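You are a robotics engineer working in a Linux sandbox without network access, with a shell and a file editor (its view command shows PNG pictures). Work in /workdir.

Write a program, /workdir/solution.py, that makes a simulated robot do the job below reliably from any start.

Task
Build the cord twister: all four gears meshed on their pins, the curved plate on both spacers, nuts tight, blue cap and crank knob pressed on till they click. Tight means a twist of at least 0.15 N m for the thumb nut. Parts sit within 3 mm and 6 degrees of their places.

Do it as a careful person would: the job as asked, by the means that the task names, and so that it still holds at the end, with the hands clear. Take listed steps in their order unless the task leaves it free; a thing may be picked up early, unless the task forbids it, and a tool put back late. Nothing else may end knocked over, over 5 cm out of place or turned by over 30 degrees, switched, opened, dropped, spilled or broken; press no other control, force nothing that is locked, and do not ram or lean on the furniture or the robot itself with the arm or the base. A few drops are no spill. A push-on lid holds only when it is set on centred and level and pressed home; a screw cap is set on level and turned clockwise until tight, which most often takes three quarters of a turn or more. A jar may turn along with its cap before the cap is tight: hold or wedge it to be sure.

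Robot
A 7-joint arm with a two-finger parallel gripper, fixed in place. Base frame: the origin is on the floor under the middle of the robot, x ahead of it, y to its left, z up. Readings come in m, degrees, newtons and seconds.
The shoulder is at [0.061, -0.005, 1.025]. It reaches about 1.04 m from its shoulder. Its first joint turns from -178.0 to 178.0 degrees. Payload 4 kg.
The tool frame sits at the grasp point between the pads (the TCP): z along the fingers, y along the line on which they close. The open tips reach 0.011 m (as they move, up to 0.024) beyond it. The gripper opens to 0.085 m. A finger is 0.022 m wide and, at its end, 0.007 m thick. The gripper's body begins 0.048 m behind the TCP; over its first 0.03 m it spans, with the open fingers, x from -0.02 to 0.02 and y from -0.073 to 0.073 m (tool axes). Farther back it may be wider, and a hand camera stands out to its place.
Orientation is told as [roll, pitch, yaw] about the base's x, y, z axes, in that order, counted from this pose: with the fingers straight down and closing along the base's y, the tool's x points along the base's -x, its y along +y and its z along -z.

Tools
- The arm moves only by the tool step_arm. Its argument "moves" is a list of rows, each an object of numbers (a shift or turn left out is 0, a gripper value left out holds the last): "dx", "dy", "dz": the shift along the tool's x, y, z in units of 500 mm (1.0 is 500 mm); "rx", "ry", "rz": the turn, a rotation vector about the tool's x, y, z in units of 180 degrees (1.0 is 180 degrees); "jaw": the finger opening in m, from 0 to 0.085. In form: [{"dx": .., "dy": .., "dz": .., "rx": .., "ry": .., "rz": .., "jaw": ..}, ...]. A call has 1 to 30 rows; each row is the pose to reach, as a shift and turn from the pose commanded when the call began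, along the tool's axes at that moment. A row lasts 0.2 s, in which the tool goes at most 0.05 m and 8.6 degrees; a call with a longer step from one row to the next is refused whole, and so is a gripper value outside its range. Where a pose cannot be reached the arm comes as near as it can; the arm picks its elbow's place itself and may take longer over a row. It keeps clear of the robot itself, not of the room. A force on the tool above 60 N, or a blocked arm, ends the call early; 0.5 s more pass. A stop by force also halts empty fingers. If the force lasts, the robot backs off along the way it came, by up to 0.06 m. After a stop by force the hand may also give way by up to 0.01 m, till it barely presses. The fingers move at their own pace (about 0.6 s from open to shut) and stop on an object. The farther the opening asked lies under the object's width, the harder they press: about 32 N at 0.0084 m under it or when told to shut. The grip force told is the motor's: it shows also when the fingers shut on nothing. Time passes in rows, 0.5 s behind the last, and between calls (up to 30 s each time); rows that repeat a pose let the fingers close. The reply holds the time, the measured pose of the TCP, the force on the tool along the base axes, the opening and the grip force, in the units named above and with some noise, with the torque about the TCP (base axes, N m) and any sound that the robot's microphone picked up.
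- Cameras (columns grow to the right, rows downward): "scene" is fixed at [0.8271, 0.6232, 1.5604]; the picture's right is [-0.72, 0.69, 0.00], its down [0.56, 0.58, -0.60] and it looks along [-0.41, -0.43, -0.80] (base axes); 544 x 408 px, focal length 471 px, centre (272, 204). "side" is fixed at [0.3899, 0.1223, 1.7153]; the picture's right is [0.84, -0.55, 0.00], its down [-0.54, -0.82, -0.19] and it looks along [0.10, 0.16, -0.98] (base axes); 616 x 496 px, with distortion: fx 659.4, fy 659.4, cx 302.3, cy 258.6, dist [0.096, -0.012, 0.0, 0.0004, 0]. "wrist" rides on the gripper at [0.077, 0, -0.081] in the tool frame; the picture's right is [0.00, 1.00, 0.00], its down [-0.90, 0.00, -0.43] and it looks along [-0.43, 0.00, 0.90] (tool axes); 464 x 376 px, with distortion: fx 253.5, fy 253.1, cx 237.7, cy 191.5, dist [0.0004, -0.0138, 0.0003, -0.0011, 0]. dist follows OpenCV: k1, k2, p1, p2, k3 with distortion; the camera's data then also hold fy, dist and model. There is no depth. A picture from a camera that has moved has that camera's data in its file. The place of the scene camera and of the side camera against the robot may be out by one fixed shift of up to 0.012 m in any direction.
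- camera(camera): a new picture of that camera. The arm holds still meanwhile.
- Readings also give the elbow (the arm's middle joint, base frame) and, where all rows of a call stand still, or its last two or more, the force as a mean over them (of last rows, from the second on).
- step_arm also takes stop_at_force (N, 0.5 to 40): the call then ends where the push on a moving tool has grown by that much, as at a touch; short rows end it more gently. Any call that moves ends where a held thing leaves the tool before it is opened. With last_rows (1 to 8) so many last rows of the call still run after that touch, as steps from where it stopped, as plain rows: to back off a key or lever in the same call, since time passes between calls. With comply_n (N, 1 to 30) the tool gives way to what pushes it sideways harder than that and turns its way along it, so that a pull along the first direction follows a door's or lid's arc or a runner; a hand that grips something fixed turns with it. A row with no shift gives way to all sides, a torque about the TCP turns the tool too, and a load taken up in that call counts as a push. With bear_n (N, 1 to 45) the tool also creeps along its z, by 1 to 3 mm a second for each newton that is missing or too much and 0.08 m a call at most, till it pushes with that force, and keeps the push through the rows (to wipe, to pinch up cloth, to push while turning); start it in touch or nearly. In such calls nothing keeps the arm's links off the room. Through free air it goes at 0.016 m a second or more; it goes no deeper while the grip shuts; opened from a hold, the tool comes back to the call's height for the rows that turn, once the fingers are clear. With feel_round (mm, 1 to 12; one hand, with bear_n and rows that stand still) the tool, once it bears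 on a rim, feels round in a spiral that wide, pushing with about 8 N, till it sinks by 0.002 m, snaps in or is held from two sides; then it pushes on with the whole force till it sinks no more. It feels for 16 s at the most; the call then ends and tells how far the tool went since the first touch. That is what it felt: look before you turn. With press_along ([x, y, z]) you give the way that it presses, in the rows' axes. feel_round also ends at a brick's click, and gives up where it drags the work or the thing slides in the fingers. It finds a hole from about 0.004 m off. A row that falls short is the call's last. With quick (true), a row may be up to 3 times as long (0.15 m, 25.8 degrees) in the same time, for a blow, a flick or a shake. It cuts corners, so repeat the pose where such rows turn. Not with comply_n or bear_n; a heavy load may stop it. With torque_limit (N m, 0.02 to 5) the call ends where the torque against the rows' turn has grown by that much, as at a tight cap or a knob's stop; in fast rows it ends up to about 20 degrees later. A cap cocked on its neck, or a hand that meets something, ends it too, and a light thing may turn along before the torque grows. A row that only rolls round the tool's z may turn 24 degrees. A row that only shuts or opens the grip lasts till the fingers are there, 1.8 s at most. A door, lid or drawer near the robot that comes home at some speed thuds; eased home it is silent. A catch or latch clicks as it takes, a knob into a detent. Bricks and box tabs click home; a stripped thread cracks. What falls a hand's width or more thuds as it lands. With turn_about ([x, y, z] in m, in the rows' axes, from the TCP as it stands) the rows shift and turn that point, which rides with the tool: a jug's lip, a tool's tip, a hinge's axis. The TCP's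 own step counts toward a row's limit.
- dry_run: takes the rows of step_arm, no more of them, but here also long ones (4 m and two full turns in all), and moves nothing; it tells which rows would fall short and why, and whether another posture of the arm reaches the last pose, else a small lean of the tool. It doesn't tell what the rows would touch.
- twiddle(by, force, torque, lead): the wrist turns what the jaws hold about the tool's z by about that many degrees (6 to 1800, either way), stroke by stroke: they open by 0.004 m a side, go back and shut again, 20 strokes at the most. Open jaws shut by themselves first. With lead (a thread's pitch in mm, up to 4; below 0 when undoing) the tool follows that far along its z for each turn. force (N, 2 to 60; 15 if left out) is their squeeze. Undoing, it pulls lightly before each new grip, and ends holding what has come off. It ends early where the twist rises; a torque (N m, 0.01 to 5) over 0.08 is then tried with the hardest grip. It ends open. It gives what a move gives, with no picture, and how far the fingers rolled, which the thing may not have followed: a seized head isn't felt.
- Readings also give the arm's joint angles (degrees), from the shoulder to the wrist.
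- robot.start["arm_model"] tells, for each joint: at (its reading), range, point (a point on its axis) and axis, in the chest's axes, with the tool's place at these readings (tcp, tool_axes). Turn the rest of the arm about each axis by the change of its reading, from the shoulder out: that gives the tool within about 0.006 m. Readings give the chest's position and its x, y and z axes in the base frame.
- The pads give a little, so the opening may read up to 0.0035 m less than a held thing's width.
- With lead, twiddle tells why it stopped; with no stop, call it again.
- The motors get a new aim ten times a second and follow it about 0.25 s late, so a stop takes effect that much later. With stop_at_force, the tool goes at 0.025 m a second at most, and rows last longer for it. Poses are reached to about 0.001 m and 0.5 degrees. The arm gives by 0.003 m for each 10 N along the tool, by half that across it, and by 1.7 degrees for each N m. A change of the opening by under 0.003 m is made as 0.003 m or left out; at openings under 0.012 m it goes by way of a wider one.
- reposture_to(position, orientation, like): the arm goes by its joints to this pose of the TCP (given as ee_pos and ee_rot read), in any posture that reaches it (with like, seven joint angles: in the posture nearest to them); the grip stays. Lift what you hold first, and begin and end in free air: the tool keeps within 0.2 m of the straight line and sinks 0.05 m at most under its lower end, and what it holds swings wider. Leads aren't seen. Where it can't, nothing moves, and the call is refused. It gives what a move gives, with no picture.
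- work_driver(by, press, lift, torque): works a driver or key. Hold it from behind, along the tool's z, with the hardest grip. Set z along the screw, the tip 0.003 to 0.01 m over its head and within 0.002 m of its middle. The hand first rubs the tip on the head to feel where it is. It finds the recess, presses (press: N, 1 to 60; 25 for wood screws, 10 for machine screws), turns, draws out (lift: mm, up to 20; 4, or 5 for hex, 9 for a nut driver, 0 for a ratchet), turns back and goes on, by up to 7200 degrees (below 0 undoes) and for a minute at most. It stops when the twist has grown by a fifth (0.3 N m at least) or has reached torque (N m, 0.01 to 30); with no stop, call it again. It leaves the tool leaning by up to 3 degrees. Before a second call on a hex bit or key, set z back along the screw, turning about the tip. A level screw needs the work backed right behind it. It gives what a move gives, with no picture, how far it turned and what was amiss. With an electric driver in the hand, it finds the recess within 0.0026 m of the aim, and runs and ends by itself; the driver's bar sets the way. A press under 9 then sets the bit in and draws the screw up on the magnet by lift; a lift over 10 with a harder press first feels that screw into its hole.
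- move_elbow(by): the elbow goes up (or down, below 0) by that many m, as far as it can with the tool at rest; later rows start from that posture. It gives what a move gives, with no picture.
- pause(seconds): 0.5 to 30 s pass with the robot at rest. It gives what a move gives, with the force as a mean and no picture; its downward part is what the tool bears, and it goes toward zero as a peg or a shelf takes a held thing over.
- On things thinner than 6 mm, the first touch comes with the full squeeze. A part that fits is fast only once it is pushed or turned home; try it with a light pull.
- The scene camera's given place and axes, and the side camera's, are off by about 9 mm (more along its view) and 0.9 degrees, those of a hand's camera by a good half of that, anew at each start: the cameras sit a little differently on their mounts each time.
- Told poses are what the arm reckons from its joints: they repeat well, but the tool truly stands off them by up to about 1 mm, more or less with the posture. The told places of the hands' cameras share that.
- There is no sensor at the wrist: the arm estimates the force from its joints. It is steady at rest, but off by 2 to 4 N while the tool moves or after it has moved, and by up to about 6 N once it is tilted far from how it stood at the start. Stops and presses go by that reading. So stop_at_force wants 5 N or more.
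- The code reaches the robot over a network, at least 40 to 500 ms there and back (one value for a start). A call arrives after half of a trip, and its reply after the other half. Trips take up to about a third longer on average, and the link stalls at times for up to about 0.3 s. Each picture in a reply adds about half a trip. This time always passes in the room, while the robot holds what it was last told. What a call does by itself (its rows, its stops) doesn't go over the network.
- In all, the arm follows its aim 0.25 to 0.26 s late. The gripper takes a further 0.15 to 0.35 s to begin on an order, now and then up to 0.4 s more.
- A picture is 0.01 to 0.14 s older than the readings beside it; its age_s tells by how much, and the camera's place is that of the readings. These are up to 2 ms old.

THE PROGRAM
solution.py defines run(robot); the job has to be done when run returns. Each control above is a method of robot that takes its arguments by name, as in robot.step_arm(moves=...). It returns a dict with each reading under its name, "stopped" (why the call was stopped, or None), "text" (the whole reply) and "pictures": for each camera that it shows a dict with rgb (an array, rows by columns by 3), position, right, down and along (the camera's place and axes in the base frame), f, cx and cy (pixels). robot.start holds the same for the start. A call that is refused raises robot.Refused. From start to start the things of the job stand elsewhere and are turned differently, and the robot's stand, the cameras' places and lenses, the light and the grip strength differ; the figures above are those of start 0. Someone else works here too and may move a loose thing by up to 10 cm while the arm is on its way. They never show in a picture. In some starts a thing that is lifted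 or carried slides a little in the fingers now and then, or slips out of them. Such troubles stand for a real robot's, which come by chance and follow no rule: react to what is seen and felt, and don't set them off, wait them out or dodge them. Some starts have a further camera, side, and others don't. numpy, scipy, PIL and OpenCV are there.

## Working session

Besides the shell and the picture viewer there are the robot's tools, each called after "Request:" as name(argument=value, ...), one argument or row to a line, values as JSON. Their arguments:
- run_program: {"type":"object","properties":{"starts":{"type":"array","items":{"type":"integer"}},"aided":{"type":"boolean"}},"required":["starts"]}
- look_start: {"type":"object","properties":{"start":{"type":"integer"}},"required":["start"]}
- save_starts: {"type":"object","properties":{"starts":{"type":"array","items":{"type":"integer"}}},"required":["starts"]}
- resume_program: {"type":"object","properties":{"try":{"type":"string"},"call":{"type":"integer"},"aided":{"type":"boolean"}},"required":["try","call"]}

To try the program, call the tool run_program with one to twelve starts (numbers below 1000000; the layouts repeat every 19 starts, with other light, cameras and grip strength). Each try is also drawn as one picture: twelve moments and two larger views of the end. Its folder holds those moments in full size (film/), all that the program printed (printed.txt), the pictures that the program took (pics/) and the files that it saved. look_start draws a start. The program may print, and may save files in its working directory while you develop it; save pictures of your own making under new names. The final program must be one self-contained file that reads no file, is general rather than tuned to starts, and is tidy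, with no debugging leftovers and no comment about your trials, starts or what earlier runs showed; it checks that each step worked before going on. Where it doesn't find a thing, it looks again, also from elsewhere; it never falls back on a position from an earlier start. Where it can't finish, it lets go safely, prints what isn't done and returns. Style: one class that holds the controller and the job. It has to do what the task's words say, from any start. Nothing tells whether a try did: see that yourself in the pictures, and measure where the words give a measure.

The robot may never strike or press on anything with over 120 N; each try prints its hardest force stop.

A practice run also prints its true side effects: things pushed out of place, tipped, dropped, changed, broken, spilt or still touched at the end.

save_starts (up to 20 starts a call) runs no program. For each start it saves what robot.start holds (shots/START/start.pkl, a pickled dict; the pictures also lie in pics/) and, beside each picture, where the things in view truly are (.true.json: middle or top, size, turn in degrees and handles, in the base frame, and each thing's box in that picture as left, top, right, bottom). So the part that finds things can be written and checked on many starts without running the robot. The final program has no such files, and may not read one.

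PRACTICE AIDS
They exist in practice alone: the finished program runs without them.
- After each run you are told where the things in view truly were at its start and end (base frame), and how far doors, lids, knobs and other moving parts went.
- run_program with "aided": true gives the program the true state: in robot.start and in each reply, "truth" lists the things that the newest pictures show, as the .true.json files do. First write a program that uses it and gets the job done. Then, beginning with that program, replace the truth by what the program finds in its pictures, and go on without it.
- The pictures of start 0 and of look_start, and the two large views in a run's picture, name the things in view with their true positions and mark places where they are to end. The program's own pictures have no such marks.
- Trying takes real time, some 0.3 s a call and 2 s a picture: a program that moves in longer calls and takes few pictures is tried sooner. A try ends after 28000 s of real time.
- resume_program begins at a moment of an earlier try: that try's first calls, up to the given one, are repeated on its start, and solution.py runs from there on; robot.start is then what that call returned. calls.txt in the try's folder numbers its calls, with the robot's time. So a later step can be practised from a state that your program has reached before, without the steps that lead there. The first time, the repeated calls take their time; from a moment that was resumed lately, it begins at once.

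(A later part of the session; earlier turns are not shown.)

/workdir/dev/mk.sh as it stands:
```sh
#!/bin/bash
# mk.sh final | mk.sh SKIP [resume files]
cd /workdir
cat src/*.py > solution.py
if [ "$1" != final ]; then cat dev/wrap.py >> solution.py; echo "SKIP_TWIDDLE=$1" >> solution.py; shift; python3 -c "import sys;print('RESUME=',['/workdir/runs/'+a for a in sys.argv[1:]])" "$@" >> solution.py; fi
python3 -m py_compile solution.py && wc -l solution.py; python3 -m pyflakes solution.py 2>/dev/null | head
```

```bash
cd /workdir && cat dev/wrap.py; cat src/j_plan.py
```

```text
# ---- dev wrapper
import os,pickle,time,traceback,sys
class Dev(TwisterBuilder):
    def __init__(s,robot):
        s.out=open('log.txt','w'); s.t0=time.time(); s.n=0; s.truth=None; s.pics=[]; s.calls=0; s.step='survey'
        np.set_printoptions(precision=1,suppress=True,linewidth=200)
        for name in ('step_arm','camera','twiddle','reposture_to','pause'):
            def counted(f=getattr(robot,name),**k):
                r=f(**k); s.calls+=1; return r
            setattr(s,'_'+name,counted)
        s.start_=robot.start
        proxy=Record(start=robot.start,Refused=robot.Refused,**{n:getattr(s,'_'+n) for n in ('step_arm','camera','twiddle','reposture_to','pause')})
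        cam=proxy.camera
        def camera(**k):
            o=cam(**k); s.truth=o.get('truth'); s.pic=o['pictures'][k['camera']]; return o
        proxy.camera=camera
        super().__init__(proxy)
    def say(s,*a):
        print('c%d t%.0f'%(s.calls,s.reply['t']),*[('%.2f'%x if isinstance(x,(float,np.floating)) else x) for x in a],file=s.out,flush=True)
    def read(s,o):
        if hasattr(s,'reply'):
            who='<'.join(f.name for f in traceback.extract_stack()[-2:-8:-1] if f.name not in('follow','go','go_freely','shift','read','w'))[:40]
            ex=' / '.join(l[:70] for l in o['text'].split('\n') if l.split(':')[0] not in ('t','ee_pos','ee_rot','force','ft_torque','grip_width','gripper_force','joint angles','elbow','chest position','chest axes','mean force') and not l.startswith('joints allow'))
            s.reply=o; s.say('   .',who,'z%.1f'%(o['ee_pos'][2]*1000-781),'F',o['force'],'w%.1f'%(o['grip_width']*1000),'q',[int(q) for q in o['joint angles']],ex)
        super().read(o)
    def look(s):
        v=super().look(); who=traceback.extract_stack()[-2].name
        s.pics.append(dict(tag=who,step=s.step,call=s.calls,pic=s.pic,tcp=s.tcp,w=s.opening,truth=s.truth,mount=s.mount,hand=v.hand,base=s.base,white=s.white,phase=s.phase,fitted=[(p.kind.name,p.slot) for p in s.fitted],held=s.held and (s.held.kind.name,s.held.hold.copy(),s.held.width)))
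        v.index=len(s.pics)-1; return v
    def err(s,K,pose):
        T=[t for t in s.truth or [] if 'centre' in t and (t['name']==K.name or K is PLATE and 'plate' in t['name'])]
        if not T: return ''
        c=apply(pose,[0,.0254,.003] if K is PLATE else [0,0,K.top/2]); t=min(T,key=lambda t:np.linalg.norm(c-t['centre']))
        return 'err %s tilt %.0f/%s'%((c-t['centre'])*1000,tilt_of(pose),t.get('tilt'))+(' yaw %.1f'%wrap(heading(pose[:3,0])-t['yaw'],360/K.teeth if K is HOOK_GEAR else 360) if K in(PLATE,RED_GEAR,HOOK_GEAR) else '')
    def calibrate(s,views,base):
        r=super().calibrate(views,base); dm=inverse(MOUNT)@s.mount; s.say('CAL',r,dm[:3,3]*1000,turn_vector(dm),s.base is not None and s.base[:3,3]*1000); return r
    def take_stock(s,views):
        super().take_stock(views); s.say('STOCK',' '.join('%s:%02d/%02d@%d,%d'%(p.kind.name[-4:],(p.merit-p.score)*100,p.score*100,*p.pose[:2,3]*1000) for p in s.loose))
    def locate(s,part):
        m=part.merit; r=super().locate(part); f,V=s.last_found; s.pics[-1]['found']=(f.kind.name,f.pose); s.say('LOCATE p%d'%V[1].index,f.kind.name,f.score,'merit',m,s.err(f.kind,f.pose)); return r
    def pick(s,part,m):
        f=lambda P:'%d/%d'%(lean_of(P)*np.sign(P[2,0]+1e-9),wrap(attitude(P,s.shoulder)[2]-heading(P[:3,3]-s.shoulder)-180))
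        s.say('PLAN',m.cost,f(part.pose@m.grasp),'>',f(m.target@m.grasp),'gap',m.gap*1000,'seat' if m.seated else 'stage t%d'%tilt_of(m.target)); p0=part.pose; s.last_pre=None; s.last_miss=np.eye(4)
        try: super().pick(part,m)
        finally:
            if s.last_pre:
                v,p,sc=s.last_pre; s.pics[v.index]['found']=(part.kind.name,p); s.say('PICK p%d'%v.index,sc,'moved',(p[:3,3]-p0[:3,3])*1000,s.err(part.kind,p),'w %.1f'%(s.opening*1000),'miss',s.last_miss[:3,3]*1000,turn_vector(s.last_miss))
    def check_hold(s,v):
        h=s.held.hold; super().check_hold(v); F=s.last_hold; k=int(np.argmax([f[1] for f in F])); n=s.held.hold; m=s.held.kind.middle
        s.pics[v.index]['found']=(s.held.kind.name,v.hand@n)
        s.say('HOLD p%d'%v.index,F[0][1],'slid %.2f'%max(f[1] for f in F[1:]),'SLID' if k else '',(apply(n,m)-apply(h,m))*1000,turn_vector(n@inverse(h)),s.err(s.held.kind,v.hand@n))
    def refit(s,views,base=None,slack=1):
        b,p=s.base,s.phase; r=super().refit(views,base,slack); d=inverse(b)@s.base
        s.say('REFIT',r,np.round(np.array(s.last_shares)*100),d[:3,3]*1000,'yaw %.1f phase %.1f'%(turn_vector(d)[2],s.phase-p)); return r
    def gap(s,place):
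        g=super().gap(place); s.say('     gap %.1f'%g,apply(inverse(place),(s.tcp@s.held.hold)[:3,3])[:2]*1000); return g
    def seen_at(s,part):
        K=part.kind; r=super().seen_at(part); s.pics[-1]['found']=(K.name,r.pose); s.say('SEEN p%d'%(len(s.pics)-1),K.name,r.score,r.offset,s.err(K,r.pose)); return r
    def do_step(s,K,slot):
        s.step='%s%d'%(K.name[-4:],slot); s.say('==== STEP',K.name,slot,'real %.0f'%(time.time()-s.t0))
        st={k:getattr(s,k) for k in('mount','offsets','white','table','board','base','heights','phase')}
        st['loose']=[{**vars(p),'kind':p.kind.name} for p in s.loose]; st['fitted']=[{**vars(p),'kind':p.kind.name} for p in s.fitted]; st['todo']=len(s.todo); st['calls']=s.calls
        pickle.dump(st,open('state_%d.pkl'%(len(STEPS)-len(s.todo)),'wb')); super().do_step(K,slot)
    def recover(s,attempt):
        s.say('#### RECOVER',attempt); super().recover(attempt)
    def finish(s,part):
        if SKIP_TWIDDLE and part.kind is NUT: s.seen_at(part)
        else: super().finish(part)
    def find_the_work(s):
        if s.start_['t']<1: return super().find_the_work()
        for f in RESUME:
            st=pickle.load(open(f,'rb'))
            if f.split('/')[-2].split('start')[-1]==os.getcwd().split('start')[-1].split('_')[0]: break
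        K={k.name:k for k in KINDS}; s.calls=st.pop('calls'); s.todo=STEPS[len(STEPS)-st.pop('todo'):]
        for k,v in st.items(): setattr(s,k,[Record(**{**p,'kind':K[p['kind']]}) for p in v] if k in('loose','fitted') else v)
def run(robot):
    d=Dev(robot)
    try: d.build()
    except Exception: print(traceback.format_exc()[-900:])
    finally:
        d.say('END real %.0f'%(time.time()-d.t0)); pickle.dump(d.pics,open('log.pkl','wb'))


# ---------------------------------------------------------------- room for the hand

def relief_of(table, parts, under=None):
    """The heights of the parts' skins, over those of another map."""
    heights = np.zeros(MAP_SIZE[::-1], np.float32) if under is None else under.copy()
    for part in parts:
        points = apply(inverse(table) @ part.pose, part.kind.skin)
        np.maximum.at(heights, cells_of(points), points[:, 2])
    return heights


def ground_of(table, board, base):
    """The heights of the table, the board and the base's top."""
    points = apply(table, MAP_GRID)
    heights = np.where(within(board, BOARD_SIZE, points), BOARD_HEIGHT, 0)
    return np.float32(np.where(within(base, BASE_SIZE, points), base[2, 3] - table[2, 3], heights))


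def clutter_of(heights, known):
    """What was measured over and above the known things.  Behind the board, all that wasn't
    seen counts as tall."""
    over = (heights > cv2.dilate(known, disc(3)) + 5 * MM).astype(np.uint8)
    over = cv2.morphologyEx(over, cv2.MORPH_OPEN, np.ones((3, 3), np.uint8), anchor=(1, 1))
    unseen = (np.isnan(heights) & (MAP_GRID[..., 1] > 0.15)).astype(np.uint8)
    unseen = cv2.morphologyEx(unseen, cv2.MORPH_OPEN, disc(4))
    measured = cv2.medianBlur(np.nan_to_num(heights), 3)
    return np.float32(np.where(unseen, 0.09, np.where(over, measured, 0)))


def make_room(table, relief, shoulder):
    """The relief, widened for the fingers, for their comfort and for the bulk behind them."""
    return Record(to_map=inverse(table), shoulder=shoulder, tight=cv2.dilate(relief, disc(1)),
                  loose=cv2.dilate(relief, disc(3)), wide=cv2.dilate(relief, disc(6)))


def finger_points(opening, blocks=5):
    """Points along the edges of the fingers."""
    points = []
    for index, (half, outline) in enumerate(finger_blocks(opening)[:blocks]):
        corners = cv2.convexHull(np.float32(outline))[:, 0]
        if index > 2:
            corners = cv2.approxPolyDP(corners, 1.0, True)[:, 0]
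        ring = [a + t * (b - a) for a, b in zip(corners, np.roll(corners, -1, 0))
                for t in np.linspace(0, 1, int(np.linalg.norm(b - a) / 7) + 1, endpoint=False)]
        points += [(x, side * y, z) for x in np.linspace(-half, half, 5 if index == 0 else 3)
                   for y, z in ring for side in (-1, 1)]
    return np.array(points) * MM


def bulk_points():
    """Points on the gripper's body, the wrist and the camera."""
    body = [radius * direction(a) + z * UP for a in range(0, 360, 24)
            for radius, z in ((24, -50), (39, -68), (40, -95), (45, -130), (48, -180), (48, -240),
                              (50, -300))]
    camera = [MOUNT[:3, 3] / MM + (x, y, z) for x in (-30, -10, 10, 25) for y in (-26, -9, 9, 26)
              for z in (8, -18, -45)]
    return np.array(body + camera) * MM


BULK = bulk_points()


def headroom(poses, points, to_map, *reliefs):
    """For each relief and pose, how far the lowest of the points is over the relief."""
    poses = np.float32(to_map @ poses)
    spots = np.float32(points) @ poses[:, :3, :3].transpose(0, 2, 1) + poses[:, None, :3, 3]
    cells = cells_of(spots)
    return [(spots[..., 2] - relief[cells]).min(1) for relief in reliefs]


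def lean_of(poses):
    return np.degrees(np.arccos(np.clip(-poses[..., 2, 2], -1, 1)))


def hand_cost(poses, fingers, room):
    """How awkward each tool pose is; infinite where the hand has no room or can't get there."""
    tight, loose = headroom(poses, fingers, room.to_map, room.tight, room.loose)
    bulk, = headroom(poses, BULK, room.to_map, room.wide)
    cost = np.full(len(poses), np.inf)
    free = (tight > 1.2 * MM) & (bulk > 5 * MM)
    if free.any():
        strain, _ = postures(poses[free], room.shoulder)
        cost[free] = np.where(strain < 1, strain, np.inf)
    return (cost + (lean_of(poses) / 55) ** 2 + 0.4 * (loose < 0)
            + np.clip(0.3 - tight / (8 * MM), 0, 1) + np.clip(0.6 - bulk / (30 * MM), 0, 1))


# ---------------------------------------------------------------- choosing a grasp

def side_grasps(part_kind):
    """Ways to hold a part across its axis, closing along y: poses of the tool, and costs."""
    low, high = part_kind.grip
    line = np.c_[np.zeros((40, 2)), np.linspace(low, high, 40)]
    tip = tip_reach(part_kind.width)
    corners = finger_points(part_kind.width, 2)
    floor = low if part_kind.teeth in (10, 24) else -np.inf
    poses, costs = [], []
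    for lean in np.unique(np.outer((-1, 1), (0, 10, 20, 30, 37, 45, 53, 60, 75, 90, 105, 120))):
        axes = tool_axes(0, lean)
        for x in np.arange(-7.5, 8, 2.5) * MM:
            for z in np.arange(low - (6.5 if part_kind is NUT else 1.5) * MM, high, 1.25 * MM):
                pose = frame([x, 0, z] - tip * axes[:, 2], axes)
                across, _, ahead = apply(inverse(pose), line).T
                on_pad = (np.abs(across) < 9.5 * MM) & (ahead < tip - MM)
                length = on_pad.mean() * (high - low)
                if length > 2.5 * MM and apply(pose, corners)[:, 2].min() > floor:
                    poses.append(pose)
                    costs.append(7 * MM / min(length, 14 * MM)
                                 + (across[on_pad].mean() / (10 * MM)) ** 2
                                 + (4 * MM / (tip - ahead[on_pad].mean())) ** 2 / 4)
    return np.array(poses), np.array(costs)


def end_grasps():
    """Ways to hold the knob by its two ends, even askew, where its sides can't be reached."""
    poses, costs = [], []
    for skew, x, depth, flip in product((0, -8, 8, -16, 16), range(-6, 7, 2), (4, 6), (0, 180)):
        pose = (frame(KNOB.top / 2 * UP, turn([90, 0, 0]) @ tool_axes(flip + skew))
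                @ frame([x * MM, 0, depth * MM - tip_reach(KNOB.top)]))
        ends = np.abs(apply(inverse(pose), [0 * UP, KNOB.top * UP])[:, 0]) / MM - (1.5, 3.5)
        if ends.max() < 9.5:
            poses.append(pose)
            costs.append(2.5 + (max(ends.max(), 0) / 8) ** 2 + (skew / 20) ** 2 + 0.2 * (depth < 5))
    return np.array(poses), np.array(costs)


def grasp_family(poses, costs, places, width, gap):
    """Each way of holding at each place, given with its cost; the fingers open by gap more."""
    return Record(poses=np.concatenate([place @ poses for place, _ in places]),
                  costs=np.concatenate([costs + cost for _, cost in places]),
                  style=np.tile(np.arange(len(poses)), len(places)), width=width, gap=gap)


def grasp_families(part):
    """The grasps that a part offers, as poses of the tool in the part's frame."""
    part_kind = part.kind
    poses, costs = side_grasps(part_kind)
    level = heading(part.pose[2, :2])
    places = [(spin(level + a), 0.0) for a in range(0, 360, 15)]
    if part_kind is PLATE:
        places = [(spin(a) @ frame([0, 52.8 * MM, 0]) @ spin(flip), 0.5 * (a != 0))
                  for a in np.arange(-3, 4) * 22.5 for flip in (0, 180)]
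    if part_kind is KNOB:
        costs = costs + 0.5 * (poses[:, 2, 0] > 0)
    families = [grasp_family(poses, costs + extra, places, part_kind.width, gap)
                for gap, extra in ((11 * MM, 0.0), (6 * MM, 0.4))]
    if part_kind is KNOB:
        places = [(spin(level + a), 0.0) for a in range(0, 360, 10)]
        families.append(grasp_family(*end_grasps(), places, KNOB.top, 8 * MM))
    return families


def holding_points(family, gap):
    return np.r_[finger_points(family.width + gap), finger_points(family.width, 1)]


def best_move(part, families, targets, target_costs, room, steepest=62):
    """The best way to carry a part to one of the targets, which all have the same tilt."""
    best = None
    for family in families if np.isfinite(target_costs).any() else ():
        here, there = part.pose @ family.poses, targets[0] @ family.poses
        usable = np.flatnonzero((np.abs(here[:, 2, 1]) < 0.27) & (np.abs(there[:, 2, 1]) < 0.27)
                                & (lean_of(here) < 62) & (lean_of(there) < steepest))
        if not len(usable):
            continue
        costs = (family.costs[usable] + 2 * np.abs(here[usable, 2, 1])
                 + hand_cost(here[usable], holding_points(family, family.gap), room))
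        bounds = costs + (lean_of(there[usable]) / 55) ** 2 + target_costs.min()
        fingers, tries = holding_points(family, RELEASE_GAP), np.zeros(len(family.style), int)
        for i in np.argsort(bounds):
            if bounds[i] >= (best.cost - 0.1 if best else np.inf) or tries.sum() > 150:
                break
            grasp, style = family.poses[usable[i]], family.style[usable[i]]
            if tries[style] < 2:
                tries[style] += 1
                totals = costs[i] + target_costs + hand_cost(targets @ grasp, fingers, room)
                if totals.min() < (best.cost if best else np.inf):
                    best = Record(cost=totals.min(), grasp=grasp, target=targets[totals.argmin()],
                                  width=family.width, gap=family.gap)
    return best


def seat_targets(part_kind, place):
    """The turns in which a part may be put on its seat, with their costs."""
    step = 360 if part_kind is PLATE else 36 if part_kind is HOOK_GEAR else 10
    angles = np.arange(0, 360, step)
    costs = (wrap(angles) / 90) ** 4 if part_kind is RED_GEAR else 0.0 * angles
    return np.array([place @ spin(a) for a in angles]), costs


def free_spots(table, board, relief, part_kind):
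    """Points on the felt with room round them for a part, and their costs."""
    radius = part_kind.top / 2 if part_kind is KNOB else part_kind.radius
    felt = within(board, BOARD_SIZE, apply(table, MAP_GRID), -radius - 6 * MM)
    room = cv2.distanceTransform(np.uint8(relief < BOARD_HEIGHT + MM), cv2.DIST_L2, 3) * CELL
    room = np.where(felt, np.minimum(room - radius, 45 * MM), 0)
    spots = []
    while room.max() > 12 * MM and len(spots) < 10:
        at = np.unravel_index(room.argmax(), room.shape)
        spots.append((apply(table, MAP_GRID[at] + BOARD_HEIGHT * UP), 1 - room[at] / (45 * MM)))
        room[np.linalg.norm(MAP_GRID - MAP_GRID[at], axis=2) < 25 * MM] = 0
    return spots


def resting_targets(part, tilt, spots, room):
    """Poses in which to set a part down at this tilt, with their costs."""
    axis = part.pose[:3, 2]
    level = swing(axis, turn(tilt * direction(heading(axis) + 90)) @ UP) @ part.pose[:3, :3]
    turned = [resting(part.kind, np.zeros(3), turn([0, 0, a]) @ level) for a in range(0, 360, 20)]
    targets = np.array([shifted(pose, spot) for spot, _ in spots for pose in turned])
    costs = np.repeat([cost for _, cost in spots], len(turned))
    if tilt == 90:
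        costs += np.min([hand_cost(righting_grasps(part.kind, targets, lean),
                                   finger_points(part.kind.width + 11 * MM), room)
                         for lean in ((45,) if part.kind is KNOB else (55, -35))], 0)
    return targets, costs


def righting_grasps(part_kind, poses, lean):
    """For each pose of a lying part, a tool pose that comes at it from the side of its top."""
    grasps = []
    for pose in poses:
        axes = tool_axes(heading(pose[:3, 2]) + 180 * (lean < 0), lean)
        middle = apply(pose, part_kind.grip.mean() * UP)
        grasps.append(frame(middle - tip_reach(part_kind.width) * axes[:, 2], axes))
    return np.array(grasps)


def plan_move(part, place, room, spots, direct):
    """How to bring a part to its seat or, failing that, to where it can be taken better."""
    ways = [part]
    if part.kind is SPACER and tilt_of(part.pose) > 50:
        ways.append(Record(kind=SPACER, pose=part.pose @ SPACER_FLIP))
    families = [grasp_families(way) for way in ways]

    def best_of(targets_for, steepest, seated):
        moves = [(best_move(way, family, *targets_for(way), room, steepest), way)
                 for way, family in zip(ways, families)]
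        moves = [Record(**vars(move), start=way.pose, seated=seated) for move, way in moves if move]
        return min(moves, key=lambda move: move.cost, default=None)

    move = None
    if direct:
        move = best_of(lambda way: seat_targets(way.kind, place), 62 if part.kind is KNOB else 32, True)
    for tilt in part.kind.rests[:2] if spots else ():
        if not move or move.cost > 4:
            other = best_of(lambda way: resting_targets(way, tilt, spots, room), 62, False)
            move = other if not move or other and other.cost < move.cost - 1.5 else move
    return move
```

```bash
cd /workdir && export OMP_NUM_THREADS=1 && dev/mk.sh 1 && tail -3 solution.py; nproc; free -g; df -h /workdir | tail -1
```

```text
2079 solution.py
        d.say('END real %.0f'%(time.time()-d.t0)); pickle.dump(d.pics,open('log.pkl','wb'))
SKIP_TWIDDLE=1
RESUME= []
1
               total        used        free      shared  buff/cache   available
Mem:               3           0           3           0           0           3
Swap:              0           0           0
/dev/vda        252G  3.3G   78G   4% /
```

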